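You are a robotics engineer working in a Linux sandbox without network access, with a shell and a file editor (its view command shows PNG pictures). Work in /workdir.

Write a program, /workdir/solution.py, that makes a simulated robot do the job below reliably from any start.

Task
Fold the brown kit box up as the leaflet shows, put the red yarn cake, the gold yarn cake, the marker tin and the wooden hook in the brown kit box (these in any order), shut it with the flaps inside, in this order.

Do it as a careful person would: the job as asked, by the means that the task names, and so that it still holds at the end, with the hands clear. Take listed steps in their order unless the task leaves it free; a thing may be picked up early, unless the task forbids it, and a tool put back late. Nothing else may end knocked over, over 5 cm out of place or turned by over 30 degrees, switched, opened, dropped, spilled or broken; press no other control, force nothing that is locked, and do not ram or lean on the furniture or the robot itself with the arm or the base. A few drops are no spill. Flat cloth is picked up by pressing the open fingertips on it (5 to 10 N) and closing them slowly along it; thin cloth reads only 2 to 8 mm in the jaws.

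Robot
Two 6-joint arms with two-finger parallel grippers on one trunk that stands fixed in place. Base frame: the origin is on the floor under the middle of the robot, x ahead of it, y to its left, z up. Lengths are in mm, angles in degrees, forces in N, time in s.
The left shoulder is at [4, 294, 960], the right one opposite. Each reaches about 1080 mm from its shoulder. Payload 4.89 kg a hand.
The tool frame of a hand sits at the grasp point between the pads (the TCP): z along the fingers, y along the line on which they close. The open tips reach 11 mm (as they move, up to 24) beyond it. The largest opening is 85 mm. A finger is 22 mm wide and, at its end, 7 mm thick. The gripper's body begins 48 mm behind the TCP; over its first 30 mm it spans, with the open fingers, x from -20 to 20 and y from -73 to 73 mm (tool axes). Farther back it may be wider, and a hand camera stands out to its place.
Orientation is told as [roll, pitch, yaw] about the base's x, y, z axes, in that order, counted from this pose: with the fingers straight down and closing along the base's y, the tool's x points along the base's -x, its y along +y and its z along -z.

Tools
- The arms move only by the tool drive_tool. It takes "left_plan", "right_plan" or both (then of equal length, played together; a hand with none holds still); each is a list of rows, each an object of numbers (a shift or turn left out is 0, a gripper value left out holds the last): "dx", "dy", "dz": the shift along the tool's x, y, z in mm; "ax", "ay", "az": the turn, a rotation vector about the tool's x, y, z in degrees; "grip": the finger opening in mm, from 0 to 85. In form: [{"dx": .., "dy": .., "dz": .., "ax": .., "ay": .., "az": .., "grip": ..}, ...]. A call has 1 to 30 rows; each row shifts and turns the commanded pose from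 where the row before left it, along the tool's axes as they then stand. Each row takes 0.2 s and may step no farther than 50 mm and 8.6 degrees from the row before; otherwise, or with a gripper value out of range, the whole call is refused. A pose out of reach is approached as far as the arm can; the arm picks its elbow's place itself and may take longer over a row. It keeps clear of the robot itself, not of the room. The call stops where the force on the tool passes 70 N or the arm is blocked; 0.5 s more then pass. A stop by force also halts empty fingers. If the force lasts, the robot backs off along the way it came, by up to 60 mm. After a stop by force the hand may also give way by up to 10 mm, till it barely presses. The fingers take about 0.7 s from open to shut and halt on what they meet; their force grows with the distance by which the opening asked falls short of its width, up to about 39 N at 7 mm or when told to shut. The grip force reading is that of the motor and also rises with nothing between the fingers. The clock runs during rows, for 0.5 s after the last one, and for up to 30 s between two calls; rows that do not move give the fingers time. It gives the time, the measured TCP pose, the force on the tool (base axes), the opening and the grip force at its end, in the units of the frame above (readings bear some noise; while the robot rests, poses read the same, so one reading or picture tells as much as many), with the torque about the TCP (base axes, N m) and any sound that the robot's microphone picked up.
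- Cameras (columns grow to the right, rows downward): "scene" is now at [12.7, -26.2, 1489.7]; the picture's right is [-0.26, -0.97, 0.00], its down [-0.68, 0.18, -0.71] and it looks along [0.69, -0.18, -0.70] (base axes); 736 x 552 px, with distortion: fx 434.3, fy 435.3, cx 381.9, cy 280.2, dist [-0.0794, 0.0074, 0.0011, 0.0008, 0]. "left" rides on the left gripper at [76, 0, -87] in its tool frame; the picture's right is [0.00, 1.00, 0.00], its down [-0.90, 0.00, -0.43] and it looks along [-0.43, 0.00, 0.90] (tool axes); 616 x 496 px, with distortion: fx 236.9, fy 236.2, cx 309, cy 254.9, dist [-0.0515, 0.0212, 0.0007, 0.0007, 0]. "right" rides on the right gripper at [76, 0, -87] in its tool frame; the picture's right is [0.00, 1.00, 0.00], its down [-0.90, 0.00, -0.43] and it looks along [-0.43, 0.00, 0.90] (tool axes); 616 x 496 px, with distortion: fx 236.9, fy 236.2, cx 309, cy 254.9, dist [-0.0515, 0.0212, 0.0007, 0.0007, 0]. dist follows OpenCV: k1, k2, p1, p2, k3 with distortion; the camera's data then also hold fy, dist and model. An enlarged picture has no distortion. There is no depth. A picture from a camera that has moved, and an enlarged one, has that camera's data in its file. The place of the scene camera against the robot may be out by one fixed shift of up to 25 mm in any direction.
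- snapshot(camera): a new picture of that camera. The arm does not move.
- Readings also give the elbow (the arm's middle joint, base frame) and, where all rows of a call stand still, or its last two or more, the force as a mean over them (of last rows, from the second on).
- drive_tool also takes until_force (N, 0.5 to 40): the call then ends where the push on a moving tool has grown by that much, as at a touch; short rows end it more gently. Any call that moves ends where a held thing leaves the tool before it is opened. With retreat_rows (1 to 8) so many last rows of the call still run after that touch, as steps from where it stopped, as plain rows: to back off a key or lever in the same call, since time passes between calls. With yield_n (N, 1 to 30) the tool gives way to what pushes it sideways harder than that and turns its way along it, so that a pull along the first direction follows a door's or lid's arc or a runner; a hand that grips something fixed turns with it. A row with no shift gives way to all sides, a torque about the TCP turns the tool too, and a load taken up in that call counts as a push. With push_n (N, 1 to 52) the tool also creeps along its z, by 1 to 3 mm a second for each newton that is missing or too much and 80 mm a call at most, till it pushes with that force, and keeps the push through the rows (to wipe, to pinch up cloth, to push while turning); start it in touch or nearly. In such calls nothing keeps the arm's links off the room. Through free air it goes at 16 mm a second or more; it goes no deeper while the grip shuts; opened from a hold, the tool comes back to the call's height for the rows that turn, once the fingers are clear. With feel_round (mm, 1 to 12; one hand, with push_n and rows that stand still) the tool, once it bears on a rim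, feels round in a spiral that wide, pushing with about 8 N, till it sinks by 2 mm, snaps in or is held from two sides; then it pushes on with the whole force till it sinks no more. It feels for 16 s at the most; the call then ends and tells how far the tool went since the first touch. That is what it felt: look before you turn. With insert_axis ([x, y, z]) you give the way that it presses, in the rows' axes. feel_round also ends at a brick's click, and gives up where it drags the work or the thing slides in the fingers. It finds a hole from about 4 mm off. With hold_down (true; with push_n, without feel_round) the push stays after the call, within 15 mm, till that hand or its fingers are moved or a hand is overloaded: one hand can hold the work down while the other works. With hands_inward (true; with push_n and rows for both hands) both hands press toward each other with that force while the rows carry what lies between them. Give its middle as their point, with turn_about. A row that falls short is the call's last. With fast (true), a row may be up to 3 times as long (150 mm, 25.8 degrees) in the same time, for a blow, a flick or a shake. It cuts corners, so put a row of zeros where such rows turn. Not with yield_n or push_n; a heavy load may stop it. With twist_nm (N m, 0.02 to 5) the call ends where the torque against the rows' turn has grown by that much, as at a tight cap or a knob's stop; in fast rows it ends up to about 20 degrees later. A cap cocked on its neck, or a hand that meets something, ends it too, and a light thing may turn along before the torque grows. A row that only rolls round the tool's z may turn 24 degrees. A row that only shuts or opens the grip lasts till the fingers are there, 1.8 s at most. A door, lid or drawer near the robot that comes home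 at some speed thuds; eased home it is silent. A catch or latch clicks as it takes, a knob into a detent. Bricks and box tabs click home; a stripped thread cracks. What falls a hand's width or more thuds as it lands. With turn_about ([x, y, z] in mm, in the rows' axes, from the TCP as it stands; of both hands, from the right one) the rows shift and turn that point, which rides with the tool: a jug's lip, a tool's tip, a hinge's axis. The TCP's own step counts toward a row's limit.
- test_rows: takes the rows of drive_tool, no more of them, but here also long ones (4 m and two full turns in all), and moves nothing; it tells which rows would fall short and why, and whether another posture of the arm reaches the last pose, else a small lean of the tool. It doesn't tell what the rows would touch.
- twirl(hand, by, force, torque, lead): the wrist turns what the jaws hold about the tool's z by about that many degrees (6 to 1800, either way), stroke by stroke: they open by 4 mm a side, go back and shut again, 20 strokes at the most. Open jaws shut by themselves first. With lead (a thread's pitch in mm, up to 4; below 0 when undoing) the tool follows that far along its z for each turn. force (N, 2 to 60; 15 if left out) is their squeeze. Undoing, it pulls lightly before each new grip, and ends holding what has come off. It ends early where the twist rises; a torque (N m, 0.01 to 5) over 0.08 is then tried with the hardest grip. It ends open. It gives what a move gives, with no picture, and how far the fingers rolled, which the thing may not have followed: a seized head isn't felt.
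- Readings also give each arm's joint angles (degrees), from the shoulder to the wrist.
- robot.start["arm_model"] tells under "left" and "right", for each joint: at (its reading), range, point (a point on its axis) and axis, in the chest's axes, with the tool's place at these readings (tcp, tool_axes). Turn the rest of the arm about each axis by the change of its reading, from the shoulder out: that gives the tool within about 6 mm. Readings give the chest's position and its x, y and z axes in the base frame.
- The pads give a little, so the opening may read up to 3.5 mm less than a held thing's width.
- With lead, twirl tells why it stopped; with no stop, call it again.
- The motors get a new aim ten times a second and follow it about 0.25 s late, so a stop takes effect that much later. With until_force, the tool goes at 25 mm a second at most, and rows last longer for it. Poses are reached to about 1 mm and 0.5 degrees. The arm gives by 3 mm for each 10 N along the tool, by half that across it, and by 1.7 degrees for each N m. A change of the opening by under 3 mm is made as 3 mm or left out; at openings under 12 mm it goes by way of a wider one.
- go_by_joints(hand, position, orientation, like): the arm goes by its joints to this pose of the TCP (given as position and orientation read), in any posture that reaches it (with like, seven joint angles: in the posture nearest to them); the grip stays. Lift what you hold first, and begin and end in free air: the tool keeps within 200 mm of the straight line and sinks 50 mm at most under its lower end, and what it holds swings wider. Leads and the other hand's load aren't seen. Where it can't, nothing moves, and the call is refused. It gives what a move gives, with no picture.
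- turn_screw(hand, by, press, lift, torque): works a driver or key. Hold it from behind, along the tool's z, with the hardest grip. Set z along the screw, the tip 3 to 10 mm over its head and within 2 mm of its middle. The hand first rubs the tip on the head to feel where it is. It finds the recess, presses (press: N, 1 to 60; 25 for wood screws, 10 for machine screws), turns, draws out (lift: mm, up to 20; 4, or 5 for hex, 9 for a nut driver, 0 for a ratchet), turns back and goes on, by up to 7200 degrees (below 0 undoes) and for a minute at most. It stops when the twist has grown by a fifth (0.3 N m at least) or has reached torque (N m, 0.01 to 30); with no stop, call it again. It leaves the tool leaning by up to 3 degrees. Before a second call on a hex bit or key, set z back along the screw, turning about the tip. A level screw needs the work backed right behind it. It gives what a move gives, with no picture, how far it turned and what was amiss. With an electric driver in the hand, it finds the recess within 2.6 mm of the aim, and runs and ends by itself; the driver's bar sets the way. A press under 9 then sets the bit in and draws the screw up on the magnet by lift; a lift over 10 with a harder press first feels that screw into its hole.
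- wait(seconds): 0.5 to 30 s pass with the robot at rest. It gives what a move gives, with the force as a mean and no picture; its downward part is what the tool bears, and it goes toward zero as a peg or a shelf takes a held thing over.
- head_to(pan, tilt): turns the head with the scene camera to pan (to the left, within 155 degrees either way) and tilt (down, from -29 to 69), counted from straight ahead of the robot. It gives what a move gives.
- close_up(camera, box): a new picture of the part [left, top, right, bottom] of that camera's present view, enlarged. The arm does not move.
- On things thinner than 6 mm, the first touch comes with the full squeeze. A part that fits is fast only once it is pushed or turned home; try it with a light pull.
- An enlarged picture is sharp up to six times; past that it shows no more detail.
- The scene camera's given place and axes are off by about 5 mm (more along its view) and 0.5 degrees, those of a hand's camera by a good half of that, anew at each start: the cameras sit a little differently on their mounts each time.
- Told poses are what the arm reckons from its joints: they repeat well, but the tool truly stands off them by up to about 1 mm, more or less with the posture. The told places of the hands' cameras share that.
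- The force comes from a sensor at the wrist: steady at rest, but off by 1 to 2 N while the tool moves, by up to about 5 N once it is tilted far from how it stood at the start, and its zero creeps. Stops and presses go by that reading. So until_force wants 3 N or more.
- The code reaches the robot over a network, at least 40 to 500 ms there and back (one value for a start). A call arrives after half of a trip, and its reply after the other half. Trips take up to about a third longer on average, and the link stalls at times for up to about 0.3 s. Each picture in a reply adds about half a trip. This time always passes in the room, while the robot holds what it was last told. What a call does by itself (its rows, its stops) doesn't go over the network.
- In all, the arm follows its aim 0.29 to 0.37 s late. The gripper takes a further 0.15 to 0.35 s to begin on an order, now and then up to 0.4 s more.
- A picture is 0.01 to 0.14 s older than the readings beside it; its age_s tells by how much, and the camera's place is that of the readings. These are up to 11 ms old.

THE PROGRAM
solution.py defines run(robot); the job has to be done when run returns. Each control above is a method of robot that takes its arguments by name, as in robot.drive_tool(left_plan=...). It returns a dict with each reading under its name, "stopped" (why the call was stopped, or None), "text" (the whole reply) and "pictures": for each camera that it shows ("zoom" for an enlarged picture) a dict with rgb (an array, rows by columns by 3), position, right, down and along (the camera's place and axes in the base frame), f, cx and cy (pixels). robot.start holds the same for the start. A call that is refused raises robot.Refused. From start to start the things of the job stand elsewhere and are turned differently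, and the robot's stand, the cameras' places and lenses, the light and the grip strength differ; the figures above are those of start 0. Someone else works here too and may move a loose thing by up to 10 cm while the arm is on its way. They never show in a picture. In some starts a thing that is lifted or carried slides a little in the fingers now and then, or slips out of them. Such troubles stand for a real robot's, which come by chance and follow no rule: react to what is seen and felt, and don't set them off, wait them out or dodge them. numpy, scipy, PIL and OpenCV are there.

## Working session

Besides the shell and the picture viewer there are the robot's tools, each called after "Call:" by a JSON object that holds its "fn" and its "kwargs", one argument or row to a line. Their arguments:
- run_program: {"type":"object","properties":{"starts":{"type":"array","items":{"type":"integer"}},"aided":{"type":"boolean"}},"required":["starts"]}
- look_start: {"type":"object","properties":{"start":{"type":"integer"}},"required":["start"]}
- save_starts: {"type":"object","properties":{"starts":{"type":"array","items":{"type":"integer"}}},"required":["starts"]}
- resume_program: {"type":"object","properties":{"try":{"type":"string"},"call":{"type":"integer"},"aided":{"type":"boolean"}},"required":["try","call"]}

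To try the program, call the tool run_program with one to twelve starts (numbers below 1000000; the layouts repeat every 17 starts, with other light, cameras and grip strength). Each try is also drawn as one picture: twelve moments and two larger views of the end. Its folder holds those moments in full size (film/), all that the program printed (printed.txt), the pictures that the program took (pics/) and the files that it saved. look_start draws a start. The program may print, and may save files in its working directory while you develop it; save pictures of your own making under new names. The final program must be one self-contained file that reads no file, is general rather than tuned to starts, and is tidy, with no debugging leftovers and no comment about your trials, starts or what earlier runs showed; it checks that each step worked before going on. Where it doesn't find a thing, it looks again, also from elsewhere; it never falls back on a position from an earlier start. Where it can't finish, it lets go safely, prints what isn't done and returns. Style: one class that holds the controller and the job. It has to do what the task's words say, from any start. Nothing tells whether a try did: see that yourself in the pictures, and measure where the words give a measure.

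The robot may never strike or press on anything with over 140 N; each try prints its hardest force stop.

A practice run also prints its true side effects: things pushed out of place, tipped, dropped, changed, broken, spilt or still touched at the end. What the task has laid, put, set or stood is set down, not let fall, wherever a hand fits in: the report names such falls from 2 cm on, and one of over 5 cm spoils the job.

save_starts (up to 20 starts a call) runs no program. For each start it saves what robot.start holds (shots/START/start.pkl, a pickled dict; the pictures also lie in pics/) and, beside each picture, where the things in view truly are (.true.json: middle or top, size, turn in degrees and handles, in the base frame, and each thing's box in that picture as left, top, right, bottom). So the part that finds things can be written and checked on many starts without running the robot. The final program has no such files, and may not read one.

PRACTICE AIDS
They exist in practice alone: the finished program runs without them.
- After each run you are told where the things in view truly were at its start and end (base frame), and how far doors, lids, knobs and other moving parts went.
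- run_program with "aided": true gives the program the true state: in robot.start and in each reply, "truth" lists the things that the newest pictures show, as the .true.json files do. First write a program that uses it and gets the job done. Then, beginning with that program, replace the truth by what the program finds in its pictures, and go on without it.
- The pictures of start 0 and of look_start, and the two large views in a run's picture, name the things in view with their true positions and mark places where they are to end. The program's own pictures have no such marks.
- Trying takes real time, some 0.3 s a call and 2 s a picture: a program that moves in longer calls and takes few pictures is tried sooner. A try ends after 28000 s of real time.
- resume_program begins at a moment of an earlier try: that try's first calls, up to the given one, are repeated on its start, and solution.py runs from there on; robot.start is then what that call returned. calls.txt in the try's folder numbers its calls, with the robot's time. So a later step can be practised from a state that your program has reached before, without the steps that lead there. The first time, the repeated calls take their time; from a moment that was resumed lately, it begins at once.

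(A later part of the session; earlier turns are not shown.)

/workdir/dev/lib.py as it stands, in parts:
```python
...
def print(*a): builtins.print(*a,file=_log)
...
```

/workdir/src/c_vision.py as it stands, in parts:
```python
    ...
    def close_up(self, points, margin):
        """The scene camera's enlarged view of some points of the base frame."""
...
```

Call:
{"fn": "run_program", "kwargs": {
  "starts": [100,101,102,103,104,105],
  "aided": false
}}

```text
start 100: the program ran to its end; ended at 890 s after 449 calls; force stops 1, the hardest at 70 N; side effects: none; picture: runs/069_start100/film.png
truly, at the start (base frame, mm): brown kit box middle [705.0, -35.0, 741.0], turned -17.0 degrees; yarn cake middle [649.0, -360.0, 756.0], turned -12.0 degrees; brown kit box inside top [705.0, -33.0, 743.0], turned -17.0 degrees; yarn cake middle [752.0, -289.0, 756.0], turned -77.0 degrees; marker tin middle [1004.0, -301.0, 749.0], turned 157.0 degrees; wooden hook middle [722.0, -495.0, 748.0], turned -149.0 degrees; brown kit box left back ear middle [618.0, 99.0, 741.0], turned to 0.0 degrees (shut 90.0, open 0.0); brown kit box left side middle [588.0, 2.0, 741.0], turned to 0.0 degrees (shut 90.0, open 0.0); brown kit box left lid wing middle [659.0, 192.0, 741.0], turned to 0.0 degrees (shut 90.0, open 0.0); brown kit box back wall middle [735.0, 63.0, 741.0], turned to -0.0 degrees (shut 90.0, open 0.0); brown kit box left front ear middle [557.0, -96.0, 741.0], turned to -0.0 degrees (shut 90.0, open 0.0); brown kit box lid middle [764.0, 156.0, 741.0], turned to 0.0 degrees (shut 90.0, open 0.0); brown kit box front wall middle [674.0, -132.0, 741.0], turned to -0.0 degrees (shut 90.0, open 0.0); brown kit box wall top middle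 [665.0, -160.0, 741.0], turned to -0.0 degrees (shut 90.0, open 0.0); brown kit box lid flap middle [792.0, 244.0, 741.0], turned to 0.0 degrees (shut 90.0, open 0.0); brown kit box inner wall middle [657.0, -187.0, 741.0], turned to -0.0 degrees (shut 90.0, open 0.0)
truly, at the end (base frame, mm): brown kit box middle [668.0, 101.0, 741.0], turned -1.0 degrees; brown kit box inside top [669.0, 103.0, 743.0], turned -1.0 degrees; brown kit box left back ear middle [602.0, 176.0, 767.0], turned to 89.6 degrees (shut 90.0, open 0.0); crown band middle [686.0, -695.0, 774.0], turned -90.0 degrees
truly, parts that move: brown kit box left back ear turns from 90 (shut) to 0 (open) degrees: 0 at the start, -11.2 to 163.2 on the way, 89.6 at the end; brown kit box left side turns from 90 (shut) to 0 (open) degrees: 0 at the start, 0 to 140 on the way, 89.3 at the end; brown kit box left lid wing turns from 90 (shut) to 0 (open) degrees: 0 at the start, 0 to 169 on the way, 97 at the end; brown kit box back wall turns from 90 (shut) to 0 (open) degrees: -0 at the start, -0.3 to 90.5 on the way, 87.6 at the end; brown kit box left front ear turns from 90 (shut) to 0 (open) degrees: -0 at the start, -11.2 to 161.5 on the way, 89.6 at the end; brown kit box lid turns from 90 (shut) to 0 (open) degrees: 0 at the start, -0.2 to 92.5 on the way, 92.5 at the end; brown kit box front wall turns from 90 (shut) to 0 (open) degrees: -0 at the start, -0.1 to 92.6 on the way, 89.4 at the end; brown kit box wall top turns from 90 (shut) to 0 (open) degrees: -0 at the start, -0 to 90.7 on the way, 90.1 at the end
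The box is folded, packed and shut.

start 101: the program ran to its end; ended at 835 s after 429 calls; force stops 0; side effects: none; picture: runs/069_start101/film.png
truly, at the start (base frame, mm): brown kit box middle [740.0, -11.0, 741.0], turned 17.0 degrees; yarn cake middle [693.0, -281.0, 756.0], turned -42.0 degrees; brown kit box inside top [739.0, -10.0, 743.0], turned 17.0 degrees; yarn cake middle [715.0, -404.0, 756.0], turned -79.0 degrees; marker tin middle [821.0, -371.0, 749.0], turned 65.0 degrees; wooden hook middle [701.0, -500.0, 748.0], turned -27.0 degrees; brown kit box left back ear middle [594.0, 51.0, 741.0], turned to 0.0 degrees (shut 90.0, open 0.0); brown kit box left side middle [623.0, -46.0, 741.0], turned to 0.0 degrees (shut 90.0, open 0.0); brown kit box left lid wing middle [575.0, 151.0, 741.0], turned to 0.0 degrees (shut 90.0, open 0.0); brown kit box back wall middle [711.0, 87.0, 741.0], turned to -0.0 degrees (shut 90.0, open 0.0); brown kit box lid middle [683.0, 180.0, 741.0], turned to 0.0 degrees (shut 90.0, open 0.0); brown kit box left front ear middle [652.0, -145.0, 741.0], turned to -0.0 degrees (shut 90.0, open 0.0); brown kit box lid flap middle [656.0, 268.0, 741.0], turned to 0.0 degrees (shut 90.0, open 0.0); crown band middle [686.0, -695.0, 774.0], turned -90.0 degrees; brown kit box front wall middle [769.0, -109.0, 741.0], turned to -0.0 degrees (shut 90.0, open 0.0); brown kit box inner wall middle [786.0, -164.0, 741.0], turned to -0.0 degrees (shut 90.0, open 0.0)
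truly, at the end (base frame, mm): brown kit box middle [672.0, 104.0, 741.0], turned -1.0 degrees; brown kit box inside top [672.0, 106.0, 743.0], turned -1.0 degrees; brown kit box left back ear middle [605.0, 178.0, 767.0], turned to 89.4 degrees (shut 90.0, open 0.0); crown band middle [686.0, -695.0, 774.0], turned -90.0 degrees
truly, parts that move: brown kit box left back ear turns from 90 (shut) to 0 (open) degrees: 0 at the start, -12.4 to 162.6 on the way, 89.4 at the end; brown kit box left side turns from 90 (shut) to 0 (open) degrees: 0 at the start, -0.1 to 140.6 on the way, 89.8 at the end; brown kit box left lid wing turns from 90 (shut) to 0 (open) degrees: 0 at the start, 0 to 171.1 on the way, 98.1 at the end; brown kit box back wall turns from 90 (shut) to 0 (open) degrees: -0 at the start, -0.6 to 90.5 on the way, 87.5 at the end; brown kit box lid turns from 90 (shut) to 0 (open) degrees: 0 at the start, -0.2 to 92.4 on the way, 92.4 at the end; brown kit box left front ear turns from 90 (shut) to 0 (open) degrees: -0 at the start, -12.4 to 162.8 on the way, 89.6 at the end; brown kit box lid flap turns from 90 (shut) to 0 (open) degrees: 0 at the start, 0 to 109.1 on the way, 87.2 at the end; brown kit box front wall turns from 90 (shut) to 0 (open) degrees: -0 at the start, -0.1 to 92.8 on the way, 89.5 at the end
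The box is folded, packed and shut.

start 102: the program ran to its end; ended at 898 s after 461 calls; force stops 0; side effects: none; picture: runs/069_start102/film.png
truly, at the start (base frame, mm): brown kit box middle [763.0, 13.0, 741.0], turned -21.0 degrees; yarn cake middle [643.0, -374.0, 756.0], turned 25.0 degrees; brown kit box inside top [764.0, 14.0, 743.0], turned -21.0 degrees; yarn cake middle [705.0, -465.0, 756.0], turned -159.0 degrees; marker tin middle [850.0, -469.0, 749.0], turned -123.0 degrees; wooden hook middle [761.0, -231.0, 748.0], turned 21.0 degrees; brown kit box left side middle [649.0, 57.0, 741.0], turned to 0.0 degrees (shut 90.0, open 0.0); brown kit box left front ear middle [612.0, -38.0, 741.0], turned to -0.0 degrees (shut 90.0, open 0.0); brown kit box left back ear middle [687.0, 152.0, 741.0], turned to 0.0 degrees (shut 90.0, open 0.0); brown kit box front wall middle [726.0, -83.0, 741.0], turned to -0.0 degrees (shut 90.0, open 0.0); brown kit box wall top middle [715.0, -110.0, 741.0], turned to -0.0 degrees (shut 90.0, open 0.0); brown kit box back wall middle [800.0, 108.0, 741.0], turned to -0.0 degrees (shut 90.0, open 0.0); brown kit box inner wall middle [705.0, -136.0, 741.0], turned to -0.0 degrees (shut 90.0, open 0.0); brown kit box left lid wing middle [733.0, 242.0, 741.0], turned to 0.0 degrees (shut 90.0, open 0.0); brown kit box right side middle [877.0, -32.0, 741.0], turned to 0.0 degrees (shut 90.0, open 0.0); brown kit box lid middle [836.0, 198.0, 741.0], turned to 0.0 degrees (shut 90.0, open 0.0)
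truly, at the end (base frame, mm): brown kit box middle [669.0, 56.0, 741.0], turned 0.0 degrees; brown kit box inside top [669.0, 58.0, 743.0], turned 0.0 degrees
truly, parts that move: brown kit box left side turns from 90 (shut) to 0 (open) degrees: 0 at the start, -0.1 to 138.9 on the way, 89.7 at the end; brown kit box left front ear turns from 90 (shut) to 0 (open) degrees: -0 at the start, -8.9 to 161.5 on the way, 89.6 at the end; brown kit box left back ear turns from 90 (shut) to 0 (open) degrees: 0 at the start, -8.9 to 162.8 on the way, 89.5 at the end; brown kit box front wall turns from 90 (shut) to 0 (open) degrees: -0 at the start, -0 to 93 on the way, 89.5 at the end; brown kit box wall top turns from 90 (shut) to 0 (open) degrees: -0 at the start, -0.2 to 96.3 on the way, 93.6 at the end; brown kit box back wall turns from 90 (shut) to 0 (open) degrees: -0 at the start, -0.3 to 90.5 on the way, 87.6 at the end; brown kit box inner wall turns from 90 (shut) to 0 (open) degrees: -0 at the start, -0 to 109 on the way, 85.6 at the end; brown kit box left lid wing turns from 90 (shut) to 0 (open) degrees: 0 at the start, 0 to 170.4 on the way, 97.7 at the end
The box is folded, packed and shut.

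start 103: the program ran to its end; ended at 917 s after 442 calls; force stops 0; side effects: none; picture: runs/069_start103/film.png
truly, at the start (base frame, mm): brown kit box middle [781.0, -4.0, 741.0], turned 28.0 degrees; yarn cake middle [667.0, -223.0, 756.0], turned -73.0 degrees; brown kit box inside top [780.0, -2.0, 743.0], turned 28.0 degrees; yarn cake middle [881.0, -308.0, 756.0], turned 94.0 degrees; marker tin middle [761.0, -300.0, 749.0], turned -92.0 degrees; wooden hook middle [714.0, -360.0, 748.0], turned 170.0 degrees; brown kit box left lid wing middle [588.0, 123.0, 741.0], turned to 0.0 degrees (shut 90.0, open 0.0); brown kit box left back ear middle [626.0, 29.0, 741.0], turned to 0.0 degrees (shut 90.0, open 0.0); brown kit box lid middle [688.0, 172.0, 741.0], turned to 0.0 degrees (shut 90.0, open 0.0); brown kit box lid flap middle [645.0, 254.0, 741.0], turned to 0.0 degrees (shut 90.0, open 0.0); brown kit box back wall middle [733.0, 87.0, 741.0], turned to -0.0 degrees (shut 90.0, open 0.0); brown kit box left front ear middle [721.0, -151.0, 741.0], turned to -0.0 degrees (shut 90.0, open 0.0); brown kit box left side middle [673.0, -61.0, 741.0], turned to 0.0 degrees (shut 90.0, open 0.0); crown band middle [686.0, -695.0, 774.0], turned -90.0 degrees; tall spike middle [837.0, -653.0, 780.0], turned -180.0 degrees; brown kit box right lid wing middle [785.0, 227.0, 741.0], turned to 0.0 degrees (shut 90.0, open 0.0)
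truly, at the end (base frame, mm): brown kit box middle [676.0, 106.0, 741.0], turned -1.0 degrees; brown kit box inside top [676.0, 108.0, 743.0], turned -1.0 degrees; brown kit box left back ear middle [609.0, 181.0, 767.0], turned to 89.4 degrees (shut 90.0, open 0.0)
truly, parts that move: brown kit box left lid wing turns from 90 (shut) to 0 (open) degrees: 0 at the start, 0 to 172 on the way, 99.1 at the end; brown kit box left back ear turns from 90 (shut) to 0 (open) degrees: 0 at the start, -12.9 to 163.2 on the way, 89.4 at the end; brown kit box lid turns from 90 (shut) to 0 (open) degrees: 0 at the start, -0.2 to 93.2 on the way, 93.2 at the end; brown kit box lid flap turns from 90 (shut) to 0 (open) degrees: 0 at the start, 0 to 110.4 on the way, 86.5 at the end; brown kit box back wall turns from 90 (shut) to 0 (open) degrees: -0 at the start, -0.3 to 90.5 on the way, 87.6 at the end; brown kit box left front ear turns from 90 (shut) to 0 (open) degrees: -0 at the start, -12.9 to 162 on the way, 89.6 at the end; brown kit box left side turns from 90 (shut) to 0 (open) degrees: 0 at the start, 0 to 140.8 on the way, 89.6 at the end; brown kit box right lid wing turns from 90 (shut) to 0 (open) degrees: 0 at the start, 0 to 171.7 on the way, 98.8 at the end
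The box is folded, packed and shut.

start 104: the program ran to its end; ended at 850 s after 430 calls; force stops 0; side effects: none; picture: runs/069_start104/film.png
truly, at the start (base frame, mm): brown kit box middle [779.0, -63.0, 741.0], turned 16.0 degrees; yarn cake middle [998.0, -278.0, 756.0], turned 168.0 degrees; brown kit box inside top [778.0, -61.0, 743.0], turned 16.0 degrees; yarn cake middle [819.0, -306.0, 756.0], turned 38.0 degrees; marker tin middle [687.0, -291.0, 749.0], turned -176.0 degrees; wooden hook middle [708.0, -482.0, 748.0], turned -87.0 degrees; brown kit box left lid wing middle [617.0, 102.0, 741.0], turned to 0.0 degrees (shut 90.0, open 0.0); brown kit box left back ear middle [634.0, 2.0, 741.0], turned to 0.0 degrees (shut 90.0, open 0.0); brown kit box lid middle [725.0, 129.0, 741.0], turned to 0.0 degrees (shut 90.0, open 0.0); brown kit box lid flap middle [700.0, 218.0, 741.0], turned to 0.0 degrees (shut 90.0, open 0.0); brown kit box back wall middle [751.0, 36.0, 741.0], turned to -0.0 degrees (shut 90.0, open 0.0); brown kit box left side middle [661.0, -96.0, 741.0], turned to 0.0 degrees (shut 90.0, open 0.0); crown band middle [736.0, -695.0, 774.0], turned -90.0 degrees; brown kit box right lid wing middle [831.0, 162.0, 741.0], turned to 0.0 degrees (shut 90.0, open 0.0); brown kit box left front ear middle [689.0, -194.0, 741.0], turned to -0.0 degrees (shut 90.0, open 0.0); brown kit box right back ear middle [869.0, 68.0, 741.0], turned to 0.0 degrees (shut 90.0, open 0.0)
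truly, at the end (base frame, mm): brown kit box middle [720.0, 104.0, 741.0], turned -1.0 degrees; brown kit box inside top [720.0, 106.0, 743.0], turned -1.0 degrees
truly, parts that move: brown kit box left lid wing turns from 90 (shut) to 0 (open) degrees: 0 at the start, 0 to 172 on the way, 98.2 at the end; brown kit box left back ear turns from 90 (shut) to 0 (open) degrees: 0 at the start, -11.4 to 163.1 on the way, 89.5 at the end; brown kit box lid turns from 90 (shut) to 0 (open) degrees: 0 at the start, -0.2 to 92.9 on the way, 92.9 at the end; brown kit box lid flap turns from 90 (shut) to 0 (open) degrees: 0 at the start, 0 to 109.4 on the way, 86.8 at the end; brown kit box back wall turns from 90 (shut) to 0 (open) degrees: -0 at the start, -0.4 to 90.5 on the way, 87.6 at the end; brown kit box left side turns from 90 (shut) to 0 (open) degrees: 0 at the start, -0.1 to 140.1 on the way, 89.7 at the end; brown kit box right lid wing turns from 90 (shut) to 0 (open) degrees: 0 at the start, 0 to 170 on the way, 97.1 at the end; brown kit box left front ear turns from 90 (shut) to 0 (open) degrees: -0 at the start, -11.5 to 162.2 on the way, 89.6 at the end
The box is folded, packed and shut.

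start 105: the program ran to its end; ended at 462 s after 245 calls; force stops 0; side effects: kit box on the floor; picture: runs/069_start105/film.png
truly, at the start (base frame, mm): brown kit box middle [831.0, -56.0, 741.0], turned 22.0 degrees; yarn cake middle [694.0, -236.0, 756.0], turned 94.0 degrees; brown kit box inside top [830.0, -55.0, 743.0], turned 22.0 degrees; yarn cake middle [867.0, -400.0, 756.0], turned -169.0 degrees; marker tin middle [892.0, -309.0, 749.0], turned 63.0 degrees; wooden hook middle [786.0, -368.0, 748.0], turned 80.0 degrees; brown kit box left lid wing middle [651.0, 89.0, 741.0], turned to 0.0 degrees (shut 90.0, open 0.0); brown kit box left back ear middle [679.0, -8.0, 741.0], turned to 0.0 degrees (shut 90.0, open 0.0); brown kit box lid flap middle [720.0, 214.0, 741.0], turned to 0.0 degrees (shut 90.0, open 0.0); brown kit box lid middle [755.0, 128.0, 741.0], turned to 0.0 degrees (shut 90.0, open 0.0); crown band middle [686.0, -695.0, 774.0], turned -90.0 degrees; brown kit box back wall middle [792.0, 39.0, 741.0], turned to -0.0 degrees (shut 90.0, open 0.0); brown kit box left side middle [718.0, -102.0, 741.0], turned to 0.0 degrees (shut 90.0, open 0.0); tall spike middle [837.0, -653.0, 780.0], turned 180.0 degrees; brown kit box left front ear middle [757.0, -197.0, 741.0], turned to -0.0 degrees (shut 90.0, open 0.0); brown kit box right lid wing middle [857.0, 174.0, 741.0], turned to 0.0 degrees (shut 90.0, open 0.0)
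truly, at the end (base frame, mm): brown kit box middle [345.0, -547.0, 1.0], turned -4.0 degrees; yarn cake middle [694.0, -236.0, 756.0], turned 94.0 degrees; brown kit box inside top [345.0, -546.0, 3.0], turned -4.0 degrees; yarn cake middle [867.0, -400.0, 756.0], turned -169.0 degrees; marker tin middle [892.0, -309.0, 749.0], turned 63.0 degrees; wooden hook middle [786.0, -368.0, 748.0], turned 80.0 degrees; crown band middle [686.0, -695.0, 774.0], turned -90.0 degrees
truly, parts that move: brown kit box left lid wing turns from 90 (shut) to 0 (open) degrees: 0 at the start, 0 to 0.2 on the way, 0.2 at the end; brown kit box left back ear turns from 90 (shut) to 0 (open) degrees: 0 at the start, -14.3 to 163.7 on the way, 91.7 at the end; brown kit box lid flap turns from 90 (shut) to 0 (open) degrees: 0 at the start, 0 to 0.1 on the way, 0.1 at the end; brown kit box lid turns from 90 (shut) to 0 (open) degrees: 0 at the start, -1.6 to 0.1 on the way, -1.6 at the end; brown kit box back wall turns from 90 (shut) to 0 (open) degrees: -0 at the start, -4.3 to 0.3 on the way, -4.3 at the end; brown kit box left side turns from 90 (shut) to 0 (open) degrees: 0 at the start, -0.1 to 141.5 on the way, 88.8 at the end; brown kit box left front ear turns from 90 (shut) to 0 (open) degrees: -0 at the start, -14.4 to 161.9 on the way, 89.6 at the end; brown kit box right lid wing turns from 90 (shut) to 0 (open) degrees: 0 at the start, 0 to 0.5 on the way, 0.4 at the end
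Stopped, as the box cannot be seen clearly. Not done: roll and lock the front wall; crease the flap and the wings; raise the back wall and the lid; put the wooden hook in; put the red yarn cake in; put the gold yarn cake in; put the marker tin in; shut the lid with the flaps inside.
```

View /workdir/runs/069_start105/film.png

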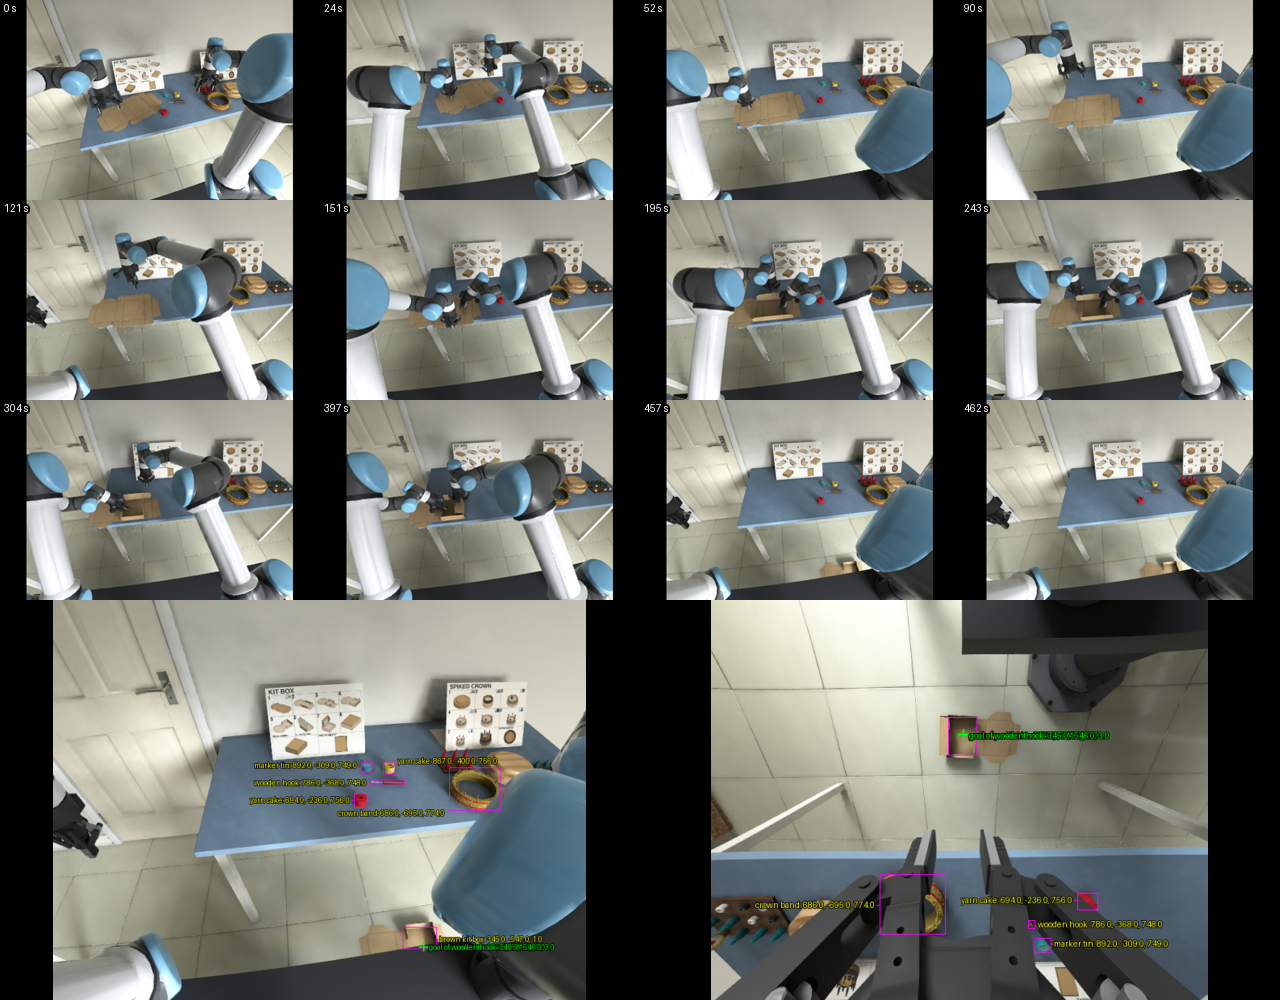

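```bash
cd /workdir && ls runs/069_start105 runs/069_start105/pics runs/069_start105/film | tr '\n' ' '; echo; sed -n '165,245p' runs/069_start105/calls.txt | cut -c1-200; grep -n -i "stop\|force" runs/069_start100/calls.txt | grep -v until_force | cut -c1-250 | head
```

```text
runs/069_start105: calls.txt film film.png pics printed.txt solution.py  runs/069_start105/film: 00_0s.png 01_24s.png 02_52s.png 03_90s.png 04_121s.png 05_151s.png 06_195s.png 07_243s.png 08_304s.png 09_397s.png 10_457s.png 11_462s.png  runs/069_start105/pics: 000_left.json 000_left.png 000_right.json 000_right.png 000_scene.json 000_scene.png 006_scene.json 006_scene.png 007_zoom.json 007_zoom.png 008_zoom.json 008_zoom.png 026_zoom.json 026_zoom.png 027_scene.json 027_scene.png 028_zoom.json 028_zoom.png 045_zoom.json 045_zoom.png 046_zoom.json 046_zoom.png 047_zoom.json 047_zoom.png 051_left.json 051_left.png 054_left.json 054_left.png 058_left.json 058_left.png 062_left.json 062_left.png 067_right.json 067_right.png 070_right.json 070_right.png 074_right.json 074_right.png 078_right.json 078_right.png 080_zoom.json 080_zoom.png 089_zoom.json 089_zoom.png 109_zoom.json 109_zoom.png 131_zoom.json 131_zoom.png 163_zoom.json 163_zoom.png 203_zoom.json 203_zoom.png 263_zoom.json 263_zoom.png 264_scene.json 264_scene.png 265_zoom.json 265_zoom.png 266_zoom.json 266_zoom.png 268_zoom.json 268_zoom.png 269_scene.json 269_scene.png 270_zoom.json 270_zoom.png 271_zoom.json 271_zoom.png 272_zoom.json 272_zoom.png 273_scene.json 273_scene.png 274_zoom.json 274_zoom.png 275_zoom.json 275_zoom.png 276_zoom.json 276_zoom.png 277_scene.json 277_scene.png 278_zoom.json 278_zoom.png 279_zoom.json 279_zoom.png 280_zoom.json 280_zoom.png 281_scene.json 281_scene.png 282_zoom.json 282_zoom.png 283_zoom.json 283_zoom.png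 
165 339.2 s drive_tool
166 340.4 s wait
167 342.1 s drive_tool
168 343.3 s wait
169 347.7 s drive_tool
170 347.9 s close_up
171 353.0 s drive_tool
172 354.7 s drive_tool
173 355.7 s drive_tool
174 357.3 s drive_tool
175 358.6 s drive_tool
176 360.2 s drive_tool
177 362.6 s drive_tool
178 364.3 s drive_tool
179 366.3 s drive_tool
180 367.9 s drive_tool
181 369.4 s drive_tool
182 371.0 s drive_tool
183 372.6 s drive_tool
184 374.2 s drive_tool
185 376.8 s drive_tool
186 378.0 s drive_tool
187 381.9 s drive_tool
188 383.6 s drive_tool
189 384.5 s drive_tool
190 388.1 s drive_tool
191 392.5 s drive_tool
192 393.9 s drive_tool
193 395.3 s drive_tool
194 396.7 s drive_tool
195 398.1 s drive_tool
196 401.6 s drive_tool
197 403.0 s drive_tool
198 404.5 s drive_tool
199 406.5 s drive_tool
200 407.9 s drive_tool
201 409.3 s drive_tool
202 410.7 s drive_tool
203 413.0 s drive_tool
204 414.4 s drive_tool
205 415.8 s drive_tool
206 418.0 s drive_tool
207 420.7 s drive_tool
208 422.0 s drive_tool
209 423.0 s drive_tool
210 425.0 s drive_tool
211 427.2 s drive_tool
212 428.8 s drive_tool
213 430.5 s drive_tool
214 432.3 s drive_tool
215 433.7 s drive_tool
216 435.4 s drive_tool
217 437.2 s drive_tool
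218 438.8 s drive_tool
219 440.6 s drive_tool
220 442.4 s drive_tool
221 443.5 s drive_tool
222 447.3 s drive_tool
223 448.3 s drive_tool
224 452.9 s drive_tool
225 453.0 s close_up
226 453.4 s snapshot
227 453.9 s close_up
228 454.2 s close_up
229 456.0 s drive_tool
230 456.2 s close_up
231 456.5 s snapshot
232 456.9 s close_up
233 457.4 s close_up
234 457.7 s close_up
235 458.1 s snapshot
236 458.5 s close_up
237 458.9 s close_up
238 459.3 s close_up
239 459.6 s snapshot
240 460.1 s close_up
241 460.5 s close_up
242 460.8 s close_up
243 461.2 s snapshot
244 461.6 s close_up
245 462.1 s close_up
```

```bash
cd /workdir && cat > solution.py <<'EOF'
def run(robot):
    r=robot.start
    print({k:v for k,v in r.items() if k not in ('pictures','truth','arm_model','text') and 'joint' not in k and 'elbow' not in k and 'chest' not in k})
    for t in r.get('truth') or []: print(t['name'][-16:],t.get('centre'),t.get('now'),t.get('yaw'))
    robot.snapshot(camera='scene'); robot.snapshot(camera='right'); robot.snapshot(camera='left')
EOF
```

```text
(no output)
```

Call:
{"fn": "resume_program", "kwargs": {
  "try": "069_start105",
  "call": 221,
  "aided": true
}}

```text
start 105: the program ran to its end; ended at 444 s after 3 calls; force stops 0; side effects: kit box front is still touched; kit box inner is still touched; picture: runs/070_start105/film.png
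truly, at the start (base frame, mm): brown kit box middle [831.0, -56.0, 741.0], turned 22.0 degrees; yarn cake middle [694.0, -236.0, 756.0], turned 94.0 degrees; brown kit box inside top [830.0, -55.0, 743.0], turned 22.0 degrees; yarn cake middle [867.0, -400.0, 756.0], turned -169.0 degrees; marker tin middle [892.0, -309.0, 749.0], turned 63.0 degrees; wooden hook middle [786.0, -368.0, 748.0], turned 80.0 degrees; brown kit box left lid wing middle [651.0, 89.0, 741.0], turned to 0.0 degrees (shut 90.0, open 0.0); brown kit box left back ear middle [679.0, -8.0, 741.0], turned to 0.0 degrees (shut 90.0, open 0.0); brown kit box lid flap middle [720.0, 214.0, 741.0], turned to 0.0 degrees (shut 90.0, open 0.0); brown kit box lid middle [755.0, 128.0, 741.0], turned to 0.0 degrees (shut 90.0, open 0.0); crown band middle [686.0, -695.0, 774.0], turned -90.0 degrees; brown kit box back wall middle [792.0, 39.0, 741.0], turned to -0.0 degrees (shut 90.0, open 0.0); brown kit box left side middle [718.0, -102.0, 741.0], turned to 0.0 degrees (shut 90.0, open 0.0); tall spike middle [837.0, -653.0, 780.0], turned 180.0 degrees; brown kit box left front ear middle [757.0, -197.0, 741.0], turned to -0.0 degrees (shut 90.0, open 0.0); brown kit box right lid wing middle [857.0, 174.0, 741.0], turned to 0.0 degrees (shut 90.0, open 0.0)
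truly, at the end (base frame, mm): brown kit box middle [669.0, 109.0, 741.0], turned 0.0 degrees; yarn cake middle [694.0, -236.0, 756.0], turned 94.0 degrees; brown kit box inside top [669.0, 111.0, 743.0], turned 0.0 degrees; marker tin middle [892.0, -309.0, 749.0], turned 63.0 degrees; brown kit box inner wall middle [669.0, 42.0, 770.0], turned to 100.8 degrees (shut 90.0, open 0.0); brown kit box front wall middle [669.0, 32.0, 767.0], turned to 89.3 degrees (shut 90.0, open 0.0); brown kit box wall top middle [669.0, 35.0, 794.0], turned to 72.1 degrees (shut 90.0, open 0.0); brown kit box left front ear middle [601.0, 36.0, 768.0], turned to 89.6 degrees (shut 90.0, open 0.0); brown kit box right side middle [766.0, 108.0, 767.0], turned to 88.7 degrees (shut 90.0, open 0.0); brown kit box left side middle [572.0, 110.0, 767.0], turned to 88.9 degrees (shut 90.0, open 0.0); brown kit box right back ear middle [738.0, 181.0, 768.0], turned to 90.6 degrees (shut 90.0, open 0.0); brown kit box left back ear middle [601.0, 182.0, 768.0], turned to 91.7 degrees (shut 90.0, open 0.0); brown kit box back wall middle [670.0, 211.0, 742.0], turned to 0.1 degrees (shut 90.0, open 0.0); brown kit box lid middle [671.0, 308.0, 742.0], turned to -0.1 degrees (shut 90.0, open 0.0); brown kit box right lid wing middle [782.0, 310.0, 742.0], turned to 0.3 degrees (shut 90.0, open 0.0); brown kit box left lid wing middle [559.0, 312.0, 742.0], turned to 0.2 degrees (shut 90.0, open 0.0)
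truly, parts that move: brown kit box left lid wing turns from 90 (shut) to 0 (open) degrees: 0 at the start, 0 to 0.2 on the way, 0.2 at the end; brown kit box left back ear turns from 90 (shut) to 0 (open) degrees: 0 at the start, -14.3 to 163.7 on the way, 91.7 at the end; brown kit box lid flap turns from 90 (shut) to 0 (open) degrees: 0 at the start, 0 to 0.1 on the way, 0.1 at the end; brown kit box lid turns from 90 (shut) to 0 (open) degrees: 0 at the start, -0.2 to 0.1 on the way, -0.1 at the end; brown kit box back wall turns from 90 (shut) to 0 (open) degrees: -0 at the start, -0.1 to 0.3 on the way, 0.1 at the end; brown kit box left side turns from 90 (shut) to 0 (open) degrees: 0 at the start, -0.1 to 141.5 on the way, 88.9 at the end; brown kit box left front ear turns from 90 (shut) to 0 (open) degrees: -0 at the start, -14.4 to 161.9 on the way, 89.6 at the end; brown kit box right lid wing turns from 90 (shut) to 0 (open) degrees: 0 at the start, 0 to 0.5 on the way, 0.3 at the end
{'stopped': None, 't': 443.5, 'left_position': [743.5, 49.5, 819.0], 'left_orientation': [-45.0, 0.1, -0.2], 'left_contact_force': [0.6, 2.2, 0.2], 'left_torque': [-0.2, 0.11, -0.05], 'left_grip_width': 0.0, 'left_gripper_force': 15.7, 'right_position': [648.7, 38.4, 773.2], 'right_orientation': [0.1, 0.0, -0.4], 'right_contact_force': [-0.4, 0.2, 1.6], 'right_torque': [0.01, -0.04, 0.03], 'right_grip_width': 14.8, 'right_gripper_force': 2.6, 'head pan, tilt': [-7.9, 46.1]}
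brown kit box [669.0, 109.0, 741.0] None 0.0
yarn cake [694.0, -236.0, 756.0] None 94.0
n kit box inside None None 0.0
yarn cake [867.0, -400.0, 756.0] None -169.0
marker tin [892.0, -309.0, 749.0] None 63.0
wooden hook [786.0, -368.0, 748.0] None 80.0
t box inner wall [669.0, 42.0, 770.0] 100.8 None
t box front wall [669.0, 32.0, 767.0] 89.3 None
kit box wall top [669.0, 35.0, 794.0] 72.1 None
x left front ear [601.0, 36.0, 768.0] 89.6 None
 right front ear [736.0, 35.0, 768.0] 89.6 None
t box right side [766.0, 108.0, 767.0] 88.7 None
it box left side [572.0, 110.0, 767.0] 88.9 None
x right back ear [738.0, 181.0, 768.0] 90.6 None
ox left back ear [601.0, 182.0, 768.0] 91.7 None
it box back wall [670.0, 211.0, 742.0] 0.1 None
```

```bash
cd /workdir && ./mk --last lock_front; tail -3 solution.py | cut -c1-100; ls runs/070_start105 runs/070_start105/pics
```

```text
STATE=None
FIRST=None
LAST='lock_front'
runs/070_start105:
calls.txt
film
film.png
pics
printed.txt
solution.py

runs/070_start105/pics:
262_scene.json
262_scene.png
263_right.json
263_right.png
264_left.json
264_left.png
```

Call:
{"fn": "run_program", "kwargs": {
  "starts": [105],
  "aided": true
}}

```text
start 105: the program ran to its end; ended at 448 s after 218 calls; force stops 0; side effects: none; picture: runs/071_start105/film.png
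truly, at the start (base frame, mm): brown kit box middle [831.0, -56.0, 741.0], turned 22.0 degrees; yarn cake middle [694.0, -236.0, 756.0], turned 94.0 degrees; brown kit box inside top [830.0, -55.0, 743.0], turned 22.0 degrees; yarn cake middle [867.0, -400.0, 756.0], turned -169.0 degrees; marker tin middle [892.0, -309.0, 749.0], turned 63.0 degrees; wooden hook middle [786.0, -368.0, 748.0], turned 80.0 degrees; brown kit box left lid wing middle [651.0, 89.0, 741.0], turned to 0.0 degrees (shut 90.0, open 0.0); brown kit box left back ear middle [679.0, -8.0, 741.0], turned to 0.0 degrees (shut 90.0, open 0.0); brown kit box lid flap middle [720.0, 214.0, 741.0], turned to 0.0 degrees (shut 90.0, open 0.0); brown kit box lid middle [755.0, 128.0, 741.0], turned to 0.0 degrees (shut 90.0, open 0.0); crown band middle [686.0, -695.0, 774.0], turned -90.0 degrees; brown kit box back wall middle [792.0, 39.0, 741.0], turned to -0.0 degrees (shut 90.0, open 0.0); brown kit box left side middle [718.0, -102.0, 741.0], turned to 0.0 degrees (shut 90.0, open 0.0); tall spike middle [837.0, -653.0, 780.0], turned 180.0 degrees; brown kit box left front ear middle [757.0, -197.0, 741.0], turned to -0.0 degrees (shut 90.0, open 0.0); brown kit box right lid wing middle [857.0, 174.0, 741.0], turned to 0.0 degrees (shut 90.0, open 0.0)
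truly, at the end (base frame, mm): brown kit box middle [668.0, 110.0, 742.0], turned 0.0 degrees; yarn cake middle [694.0, -236.0, 756.0], turned 94.0 degrees; brown kit box inside top [668.0, 112.0, 743.0], turned 0.0 degrees; yarn cake middle [867.0, -400.0, 756.0], turned -169.0 degrees; marker tin middle [892.0, -309.0, 749.0], turned 63.0 degrees; wooden hook middle [786.0, -368.0, 748.0], turned 80.0 degrees; brown kit box left lid wing middle [557.0, 313.0, 742.0], turned to 0.2 degrees (shut 90.0, open 0.0); brown kit box lid flap middle [669.0, 402.0, 742.0], turned to 0.1 degrees (shut 90.0, open 0.0); brown kit box lid middle [669.0, 310.0, 742.0], turned to -0.1 degrees (shut 90.0, open 0.0); brown kit box left back ear middle [600.0, 183.0, 767.0], turned to 91.6 degrees (shut 90.0, open 0.0); crown band middle [686.0, -695.0, 774.0], turned -90.0 degrees
truly, parts that move: brown kit box left lid wing turns from 90 (shut) to 0 (open) degrees: 0 at the start, 0 to 0.3 on the way, 0.2 at the end; brown kit box left back ear turns from 90 (shut) to 0 (open) degrees: 0 at the start, -11.2 to 162.9 on the way, 91.6 at the end; brown kit box lid flap turns from 90 (shut) to 0 (open) degrees: 0 at the start, 0 to 0.1 on the way, 0.1 at the end; brown kit box lid turns from 90 (shut) to 0 (open) degrees: 0 at the start, -0.2 to 0.1 on the way, -0.1 at the end; brown kit box back wall turns from 90 (shut) to 0 (open) degrees: -0 at the start, -0.1 to 0.3 on the way, 0 at the end; brown kit box left side turns from 90 (shut) to 0 (open) degrees: 0 at the start, -0.1 to 140 on the way, 89.7 at the end; brown kit box left front ear turns from 90 (shut) to 0 (open) degrees: -0 at the start, -11.2 to 161.8 on the way, 89.6 at the end; brown kit box right lid wing turns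 from 90 (shut) to 0 (open) degrees: 0 at the start, 0 to 0.3 on the way, 0.3 at the end
The box is folded, packed and shut.
```

```bash
cd /workdir && sed -n '/== lock_front/,$p' runs/071_start105/log.txt | cut -c1-170 | tail -42; paste <(sed -n '195,218p' runs/071_start105/calls.txt) <(sed -n '201,224p' runs/069_start105/calls.txt)
```

```text
181 push<raise_front R[   1.  -188.5   37.4] F[ 1.2 -3.1 -1.4] g40 IW=8 WT=9 FW=15
182 push<raise_front R[   0.7 -182.1   50.1] F[ 0.9 -2.7 -0.9] g40 FW=21
183 push<raise_front R[   0.6 -175.    62.4] F[-0.5 -2.3 -1.3] g40 IW=9 WT=10 FW=28
184 push<raise_front R[   0.6 -166.7   74.2] F[ 0.1 -2.5 -0.6] g40 FW=34
185 raise_front<lock_front R[  0.4 -96.3 104.3] F[-0.6 -1.5  0.1] g40 IW=7 WT=8 FW=80
186 raise_front<lock_front R[  -0.7 -150.8  109.1] F[-0.2  0.3 -0.5] g40 IW=1 WT=1 FW=37
187 approach<roll_front R[ -20.6 -183.4   93.4] F[-0.1 -0.2  1.5]
188 settle<approach R[ -19.6 -183.    10.3] F[-0.5 -0.2  1.7]
189 settle<approach R[ -20.1 -183.1   11. ] F[-0.2  0.   1.6]
190 roll_front<lock_front R[-20.  -91.   89.9] F[-0.3 -1.3  0.6] IW=4 WT=5 FW=85
191 roll_front<lock_front R[-19.7 -39.4  65.1] F[ 0.5 -1.4  8.3] IW=14 WT=57 FW=93 LF=108 RF=108
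192 roll_front<lock_front R[-19.6 -46.3  64.5] F[ 0.3 -0.4  5.8] g14 WT=60
193 roll_front<lock_front R[-19.7 -52.9  64.2] F[-0.6 -0.4  5.1] g27 WT=62
194 roll_front<lock_front R[-19.8 -59.5  63.7] F[-0.1 -0.1  5.3] g40 RS=82
195 roll_front<lock_front R[-19.8 -57.4  59.8] F[-3.   1.8 11.2] g42 IW=18 WT=64 LF=110 RF=110 LS=83
196 pinch_walls<lock_front R[-20.1 -57.9  23. ] F[0.  0.6 2.9] g40 IW=45 WT=90 FW=89 LF=91 RF=91 LS=89 RS=89
197 pinch_walls<lock_front R[-20.1 -61.8  22.7] F[0.7 2.9 2. ] g34 IW=50 WT=93 RF=90
198 pinch_walls<lock_front R[-20.3 -65.3  22.2] F[-0.2  3.1  0.6] g26 WT=96 IW=56
199 pinch_walls<lock_front R[-20.4 -67.8  22.1] F[0.9 5.8 0.3] g21 IW=64
200 pinch_walls<lock_front R[-20.4 -68.   22.1] F[-0.3 11.2  0.2] g20
201 pinch_walls<lock_front R[-20.3 -65.5  22.5] F[0.6 1.2 2.9] g29 IW=55
202 pinch_walls<lock_front R[-20.  -65.2  10.1] F[0.  1.6 2.5] g29 IW=61
203 pinch_walls<lock_front R[-20.2 -66.6   9.3] F[-0.1  5.6  1.2] g23 IW=73 WT=89
204 pinch_walls<lock_front R[-20.3 -68.4   9.3] F[0.1 3.3 0.1] g19 IW=88 WT=80
205 pinch_walls<lock_front R[-20.2 -72.    9.3] F[-1.6  0.   2.3] g12 IW=107 WT=70
206 pinch_walls<lock_front R[-20.5 -71.8   8.8] F[-0.3  0.   0.1] g14 IW=101 WT=78
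207 approach<touch_down L[ 75.5 -76.8  95.3] F[1.1 1.9 0.2]
208 settle<approach L[ 75.7 -76.4  65.1] F[0.6 2.2 0. ]
209 settle<approach L[ 77.9 -75.9  67.2] F[0.8 2.3 0.2]
210 touch_down<pin L[ 78.  -76.   58.1] F[1.3 2.  1.4] STOP touch IW=99 WT=80
211 push<pin L[ 78.1 -75.3  55.2] F[ 1.3  2.5 25.1] HEARD click, click IW=90 WT=89
212 grip<press_tabs R[-20.2 -72.3   9.2] F[-2.6 -2.8  1.1] g9 WT=91
213 push<press_tabs L[ 78.2 -74.9  54.9] F[ 0.7  2.6 34. ]
214 grip<press_tabs R[-19.8 -70.9   9.5] F[0.  0.1 0.6] g14 IW=86 WT=93
215 grip<press_tabs R[-19.4 -71.1  10.2] F[-0.2 -0.1  0.5] g30
216 rest<lock_front L[-268.   367.4  246.8] F[0.7 0.2 0.1]
217 rest<lock_front R[-343.1 -667.9  236.4] F[-0.2 -0.1  0.4]
218 picture<close_up close_up
  FIT 0.64 place[667.6 110.6  -0.1] moved[-0.8  1.3 -0.4] err[-0.4  0.6 -0.1]
  FIT 0.99 place[667.9 110.4  -0.1] moved[-0.6  1.2 -0.4] err[-0.1  0.4 -0.1]
  FOLDS {'front wall': 90, 'inner wall': 90}
== end call 218 t=448 LS=89 LF=91 LB=92 RS=89 RF=90 RB=91 IW=86 WT=93 FW=89
195 400.7 s drive_tool	201 409.3 s drive_tool
196 404.5 s drive_tool	202 410.7 s drive_tool
197 405.9 s drive_tool	203 413.0 s drive_tool
198 407.3 s drive_tool	204 414.4 s drive_tool
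199 409.3 s drive_tool	205 415.8 s drive_tool
200 410.6 s drive_tool	206 418.0 s drive_tool
201 412.6 s drive_tool	207 420.7 s drive_tool
202 414.0 s drive_tool	208 422.0 s drive_tool
203 416.3 s drive_tool	209 423.0 s drive_tool
204 418.3 s drive_tool	210 425.0 s drive_tool
205 420.3 s drive_tool	211 427.2 s drive_tool
206 422.1 s drive_tool	212 428.8 s drive_tool
207 424.6 s drive_tool	213 430.5 s drive_tool
208 426.0 s drive_tool	214 432.3 s drive_tool
209 427.0 s drive_tool	215 433.7 s drive_tool
210 428.9 s drive_tool	216 435.4 s drive_tool
211 431.1 s drive_tool	217 437.2 s drive_tool
212 432.9 s drive_tool	218 438.8 s drive_tool
213 434.7 s drive_tool	219 440.6 s drive_tool
214 436.5 s drive_tool	220 442.4 s drive_tool
215 438.1 s drive_tool	221 443.5 s drive_tool
216 442.1 s drive_tool	222 447.3 s drive_tool
217 447.7 s drive_tool	223 448.3 s drive_tool
218 448.0 s close_up	224 452.9 s drive_tool
```

View /workdir/runs/070_start105/pics/263_right.png

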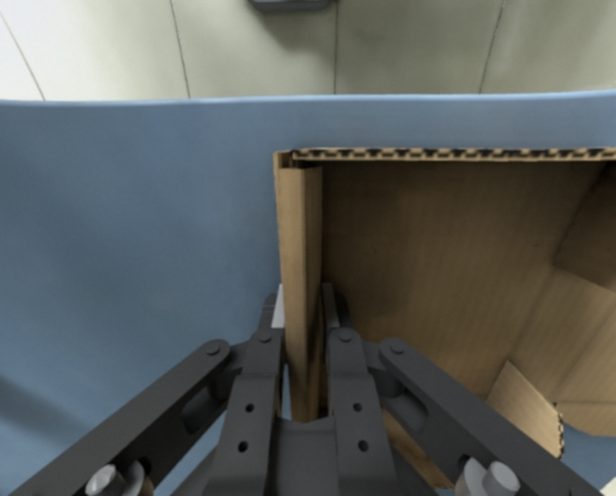

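```bash
cd /workdir && cat > dev/probe.py <<'EOF'
def run(robot):
    r=robot.start
    print({k:v for k,v in r.items() if k not in ('pictures','truth','arm_model','text') and 'joint' not in k and 'elbow' not in k and 'chest' not in k and 'head' not in k})
    print([(t['name'][14:],t.get('now')) for t in r.get('truth') or [] if 'wall' in t['name'] or 'front' in t['name'] or 'side' in t['name']])
    robot.snapshot(camera='right'); robot.snapshot(camera='left'); robot.close_up(camera='right',box=[200,100,420,280])
EOF
cp dev/probe.py solution.py; for d in runs/060_* runs/063_*; do echo $d; grep -h "pinch_walls\|press_tabs\|HEARD" $d/log.txt | tail -9 | cut -c1-140 | sed 's/<lock_front//; s/<press_tabs//' | grep -v "^.*grip R.*g30" | awk '{printf "   %s\n",$0}' | tail -8; done | head -70
```

```text
runs/060_start11
   199 pinch_walls R[-20.  -66.2   8.8] F[1.1 0.8 0.3] g28 IW=103 WT=57
   200 pinch_walls R[-20.5 -68.4   8. ] F[ 0.1  3.6 -2.1] g18 IW=111
   201 pinch_walls R[-20.6 -70.8   7.8] F[-1.7 -2.7 -0.5] g13 IW=117
   202 pinch_walls R[-20.3 -72.7   7.6] F[-2.2 -3.6  0. ] g9 IW=120 FW=90 WT=59
   203 pinch_walls R[-19.5 -70.8  10.3] F[0.6 2.  0.8] g15 IW=116 WT=57
   209 grip R[-20.3 -72.6   8.6] F[ 1.1 -2.9 -1.1] g10 IW=109
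   210 push L[ 77.8 -74.4  57.2] F[-2.1  2.5 36.5]
   211 grip R[-20.5 -71.7   9.2] F[ 0.2 -0.3 -0.9] g14 HEARD click, click IW=90 WT=91
runs/060_start12
   202 pinch_walls R[-19.8 -66.5   8.6] F[2.  7.2 0.1] g23 IW=74 WT=89
   203 pinch_walls R[-20.  -69.1   8.8] F[-0.2  2.   1.8] g18 IW=93 WT=76 LS=89 RS=89
   204 pinch_walls R[-20.1 -73.2   9. ] F[ 2.5 -1.5  0.5] g9 IW=109 WT=71
   205 pinch_walls R[-20.5 -71.9   8.3] F[ 0.  -0.3 -0.1] g14 IW=102 WT=77
   210 push<pin L[ 78.  -74.7  55.8] F[-1.6  1.1 23.1] HEARD click, click IW=89 WT=90
   211 grip R[-20.7 -72.6   8.1] F[-1.2 -2.9  1.1] g9 WT=91
   212 push L[ 78.3 -74.5  55.3] F[-3.8  0.5 36.4]
   213 grip R[-20.2 -72.5   7.9] F[-0.2 -0.4  0.3] g14 IW=85 WT=94
runs/060_start13
   231 pinch_walls R[-20.4 -66.7   9.5] F[0.1 7.2 1.3] g23 IW=74 WT=89
   232 pinch_walls R[-20.6 -69.7   9.9] F[-2.   3.3  1.8] g17 IW=95 WT=75 LS=88 RS=88
   233 pinch_walls R[-20.4 -73.3   9.8] F[-2.3 -0.9  0.9] g9 IW=108 WT=72
   234 pinch_walls R[-20.5 -71.9   8.7] F[ 0.4  0.9 -0.2] g14 IW=103 WT=76
   239 push<pin L[ 78.2 -74.1  54.7] F[ 2.9  2.6 23.3] HEARD click, click IW=89 WT=90
   240 grip R[-20.6 -72.3   9. ] F[ 0.4 -2.3 -0.6] g10
   241 push L[ 77.8 -73.8  54.4] F[-0.5  5.4 35.1] WT=92
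   242 grip R[-20.6 -71.5   8.6] F[-0.9  1.  -0.3] g14 IW=84 WT=95
runs/060_start14
   215 pinch_walls R[-19.8 -67.4   9.5] F[1.  6.7 1.4] g21 IW=83 WT=83 RS=89
   216 pinch_walls R[-20.  -70.    9.6] F[-0.6  1.2  2.2] g16 IW=99 WT=73 LS=88
   217 pinch_walls R[-20.  -72.8   9.7] F[-1.7  0.1  1.5] g9 IW=110 WT=70
   218 pinch_walls R[-20.6 -72.    8.7] F[ 0.3  0.4 -0.7] g14 IW=103 WT=76
   222 touch_down<pin L[ 78.2 -74.8  57.7] F[-0.3 -0.4 -2.4] STOP touch HEARD click, click IW=99 WT=80
   224 grip R[-20.5 -72.1   8.6] F[-3.8 -2.4  1.6] g9 WT=92
   225 push L[ 78.4 -74.2  54.5] F[-3.2  1.5 35.8]
   226 grip R[-20.1 -72.2   8.4] F[ 0.  -0.2 -0.3] g14 IW=86 WT=93
runs/060_start16
   202 pinch_walls R[-19.9 -67.5   8.9] F[1.1 7.2 0. ] g22 IW=81 WT=84
   203 pinch_walls R[-19.9 -69.8   9.3] F[ 0.4  3.6 -0.3] g16 IW=98 WT=73 LS=88 RS=88
   204 pinch_walls R[-19.9 -73.1   9.3] F[-0.8 -1.2  1.4] g9 IW=110 WT=70
   205 pinch_walls R[-20.3 -72.4   8.8] F[ 0.7  0.9 -0.2] g14 IW=103 WT=76
   210 push<pin L[ 77.8 -75.3  55.6] F[ 0.1  2.2 24. ] HEARD click, click IW=93 WT=86
   211 grip R[-20.6 -72.1   9. ] F[ 0.8 -0.8  2.1] g9 WT=89
   212 push L[ 77.8 -74.8  54.9] F[-4.   3.2 36.3]
   213 grip R[-20.1 -72.2   8.6] F[0.1 0.9 0. ] g14 IW=89 WT=91
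runs/060_start17
   202 pinch_walls R[-19.9 -66.8   9.1] F[1.5 7.1 1.1] g23 IW=75 WT=88 LS=89 RS=89
   203 pinch_walls R[-20.  -69.6   9.5] F[-1.8  3.5  2.4] g17 IW=95 WT=76
   204 pinch_walls R[-19.9 -73.3   9.5] F[-1.3 -1.8  3. ] g9 IW=108 WT=72
   205 pinch_walls R[-19.8 -71.5   8.3] F[-0.2  0.4  0.8] g14 IW=102 WT=77
   210 push<pin L[ 77.7 -75.3  55.1] F[-0.4 -1.8 23.6] HEARD click, click IW=90 WT=89
   211 grip R[-20.3 -72.2   8.7] F[-2.2 -2.2  1.7] g9 WT=91
   212 push L[ 77.8 -74.9  54.7] F[-3.5 -0.4 34.6]
   213 grip R[-19.8 -72.    8.4] F[0.3 0.4 0.3] g14 IW=87 WT=93
runs/063_start18
   215 pinch_walls R[-20.2 -66.3   9.1] F[2.1 7.1 0.2] g23 IW=75 WT=88
   216 pinch_walls R[-20.1 -69.3   9.3] F[-0.8  2.2  1.8] g17 IW=95 WT=75 LS=88 RS=88
   217 pinch_walls R[-20.3 -72.8   9.6] F[ 0.9 -2.9  0.7] g9 IW=109 WT=72
   218 pinch_walls R[-20.2 -72.2   9. ] F[ 0.6 -0.6  0.2] g14 IW=102 WT=77
   222 touch_down<pin L[ 78.1 -75.8  58.2] F[-0.9 -1.3  1.2] STOP touch HEARD click, click IW=98 WT=81
   224 grip R[-20.4 -72.4   9.2] F[-2.7 -3.1  1.1] g9 WT=91
   225 push L[ 78.4 -74.7  54.9] F[-3.1 -0.6 34.6] IW=90
   226 grip R[-20.  -72.4   8.8] F[ 0.4 -0.  -0.3] g14 IW=87 WT=92
runs/063_start19
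   201 pinch_walls R[-20.3 -65.5   9.9] F[0.5 1.1 2. ] g28 IW=95 WT=64
   202 pinch_walls R[-20.7 -68.5   8. ] F[ 0.1  3.3 -1.6] g19 IW=104
   203 pinch_walls R[-20.5 -70.8   7.6] F[-0.6 -2.5  0. ] g13 IW=110 FW=90
   204 pinch_walls R[-20.5 -72.9   7.7] F[-1.5 -2.3  0.1] g9 IW=114
   205 pinch_walls R[-19.9 -70.9   9.6] F[-0.7  2.3 -0.9] g15 IW=111 WT=62
   211 grip R[-19.8 -73.3   8.7] F[ 0.2 -3.5  0.1] g9 IW=109
```

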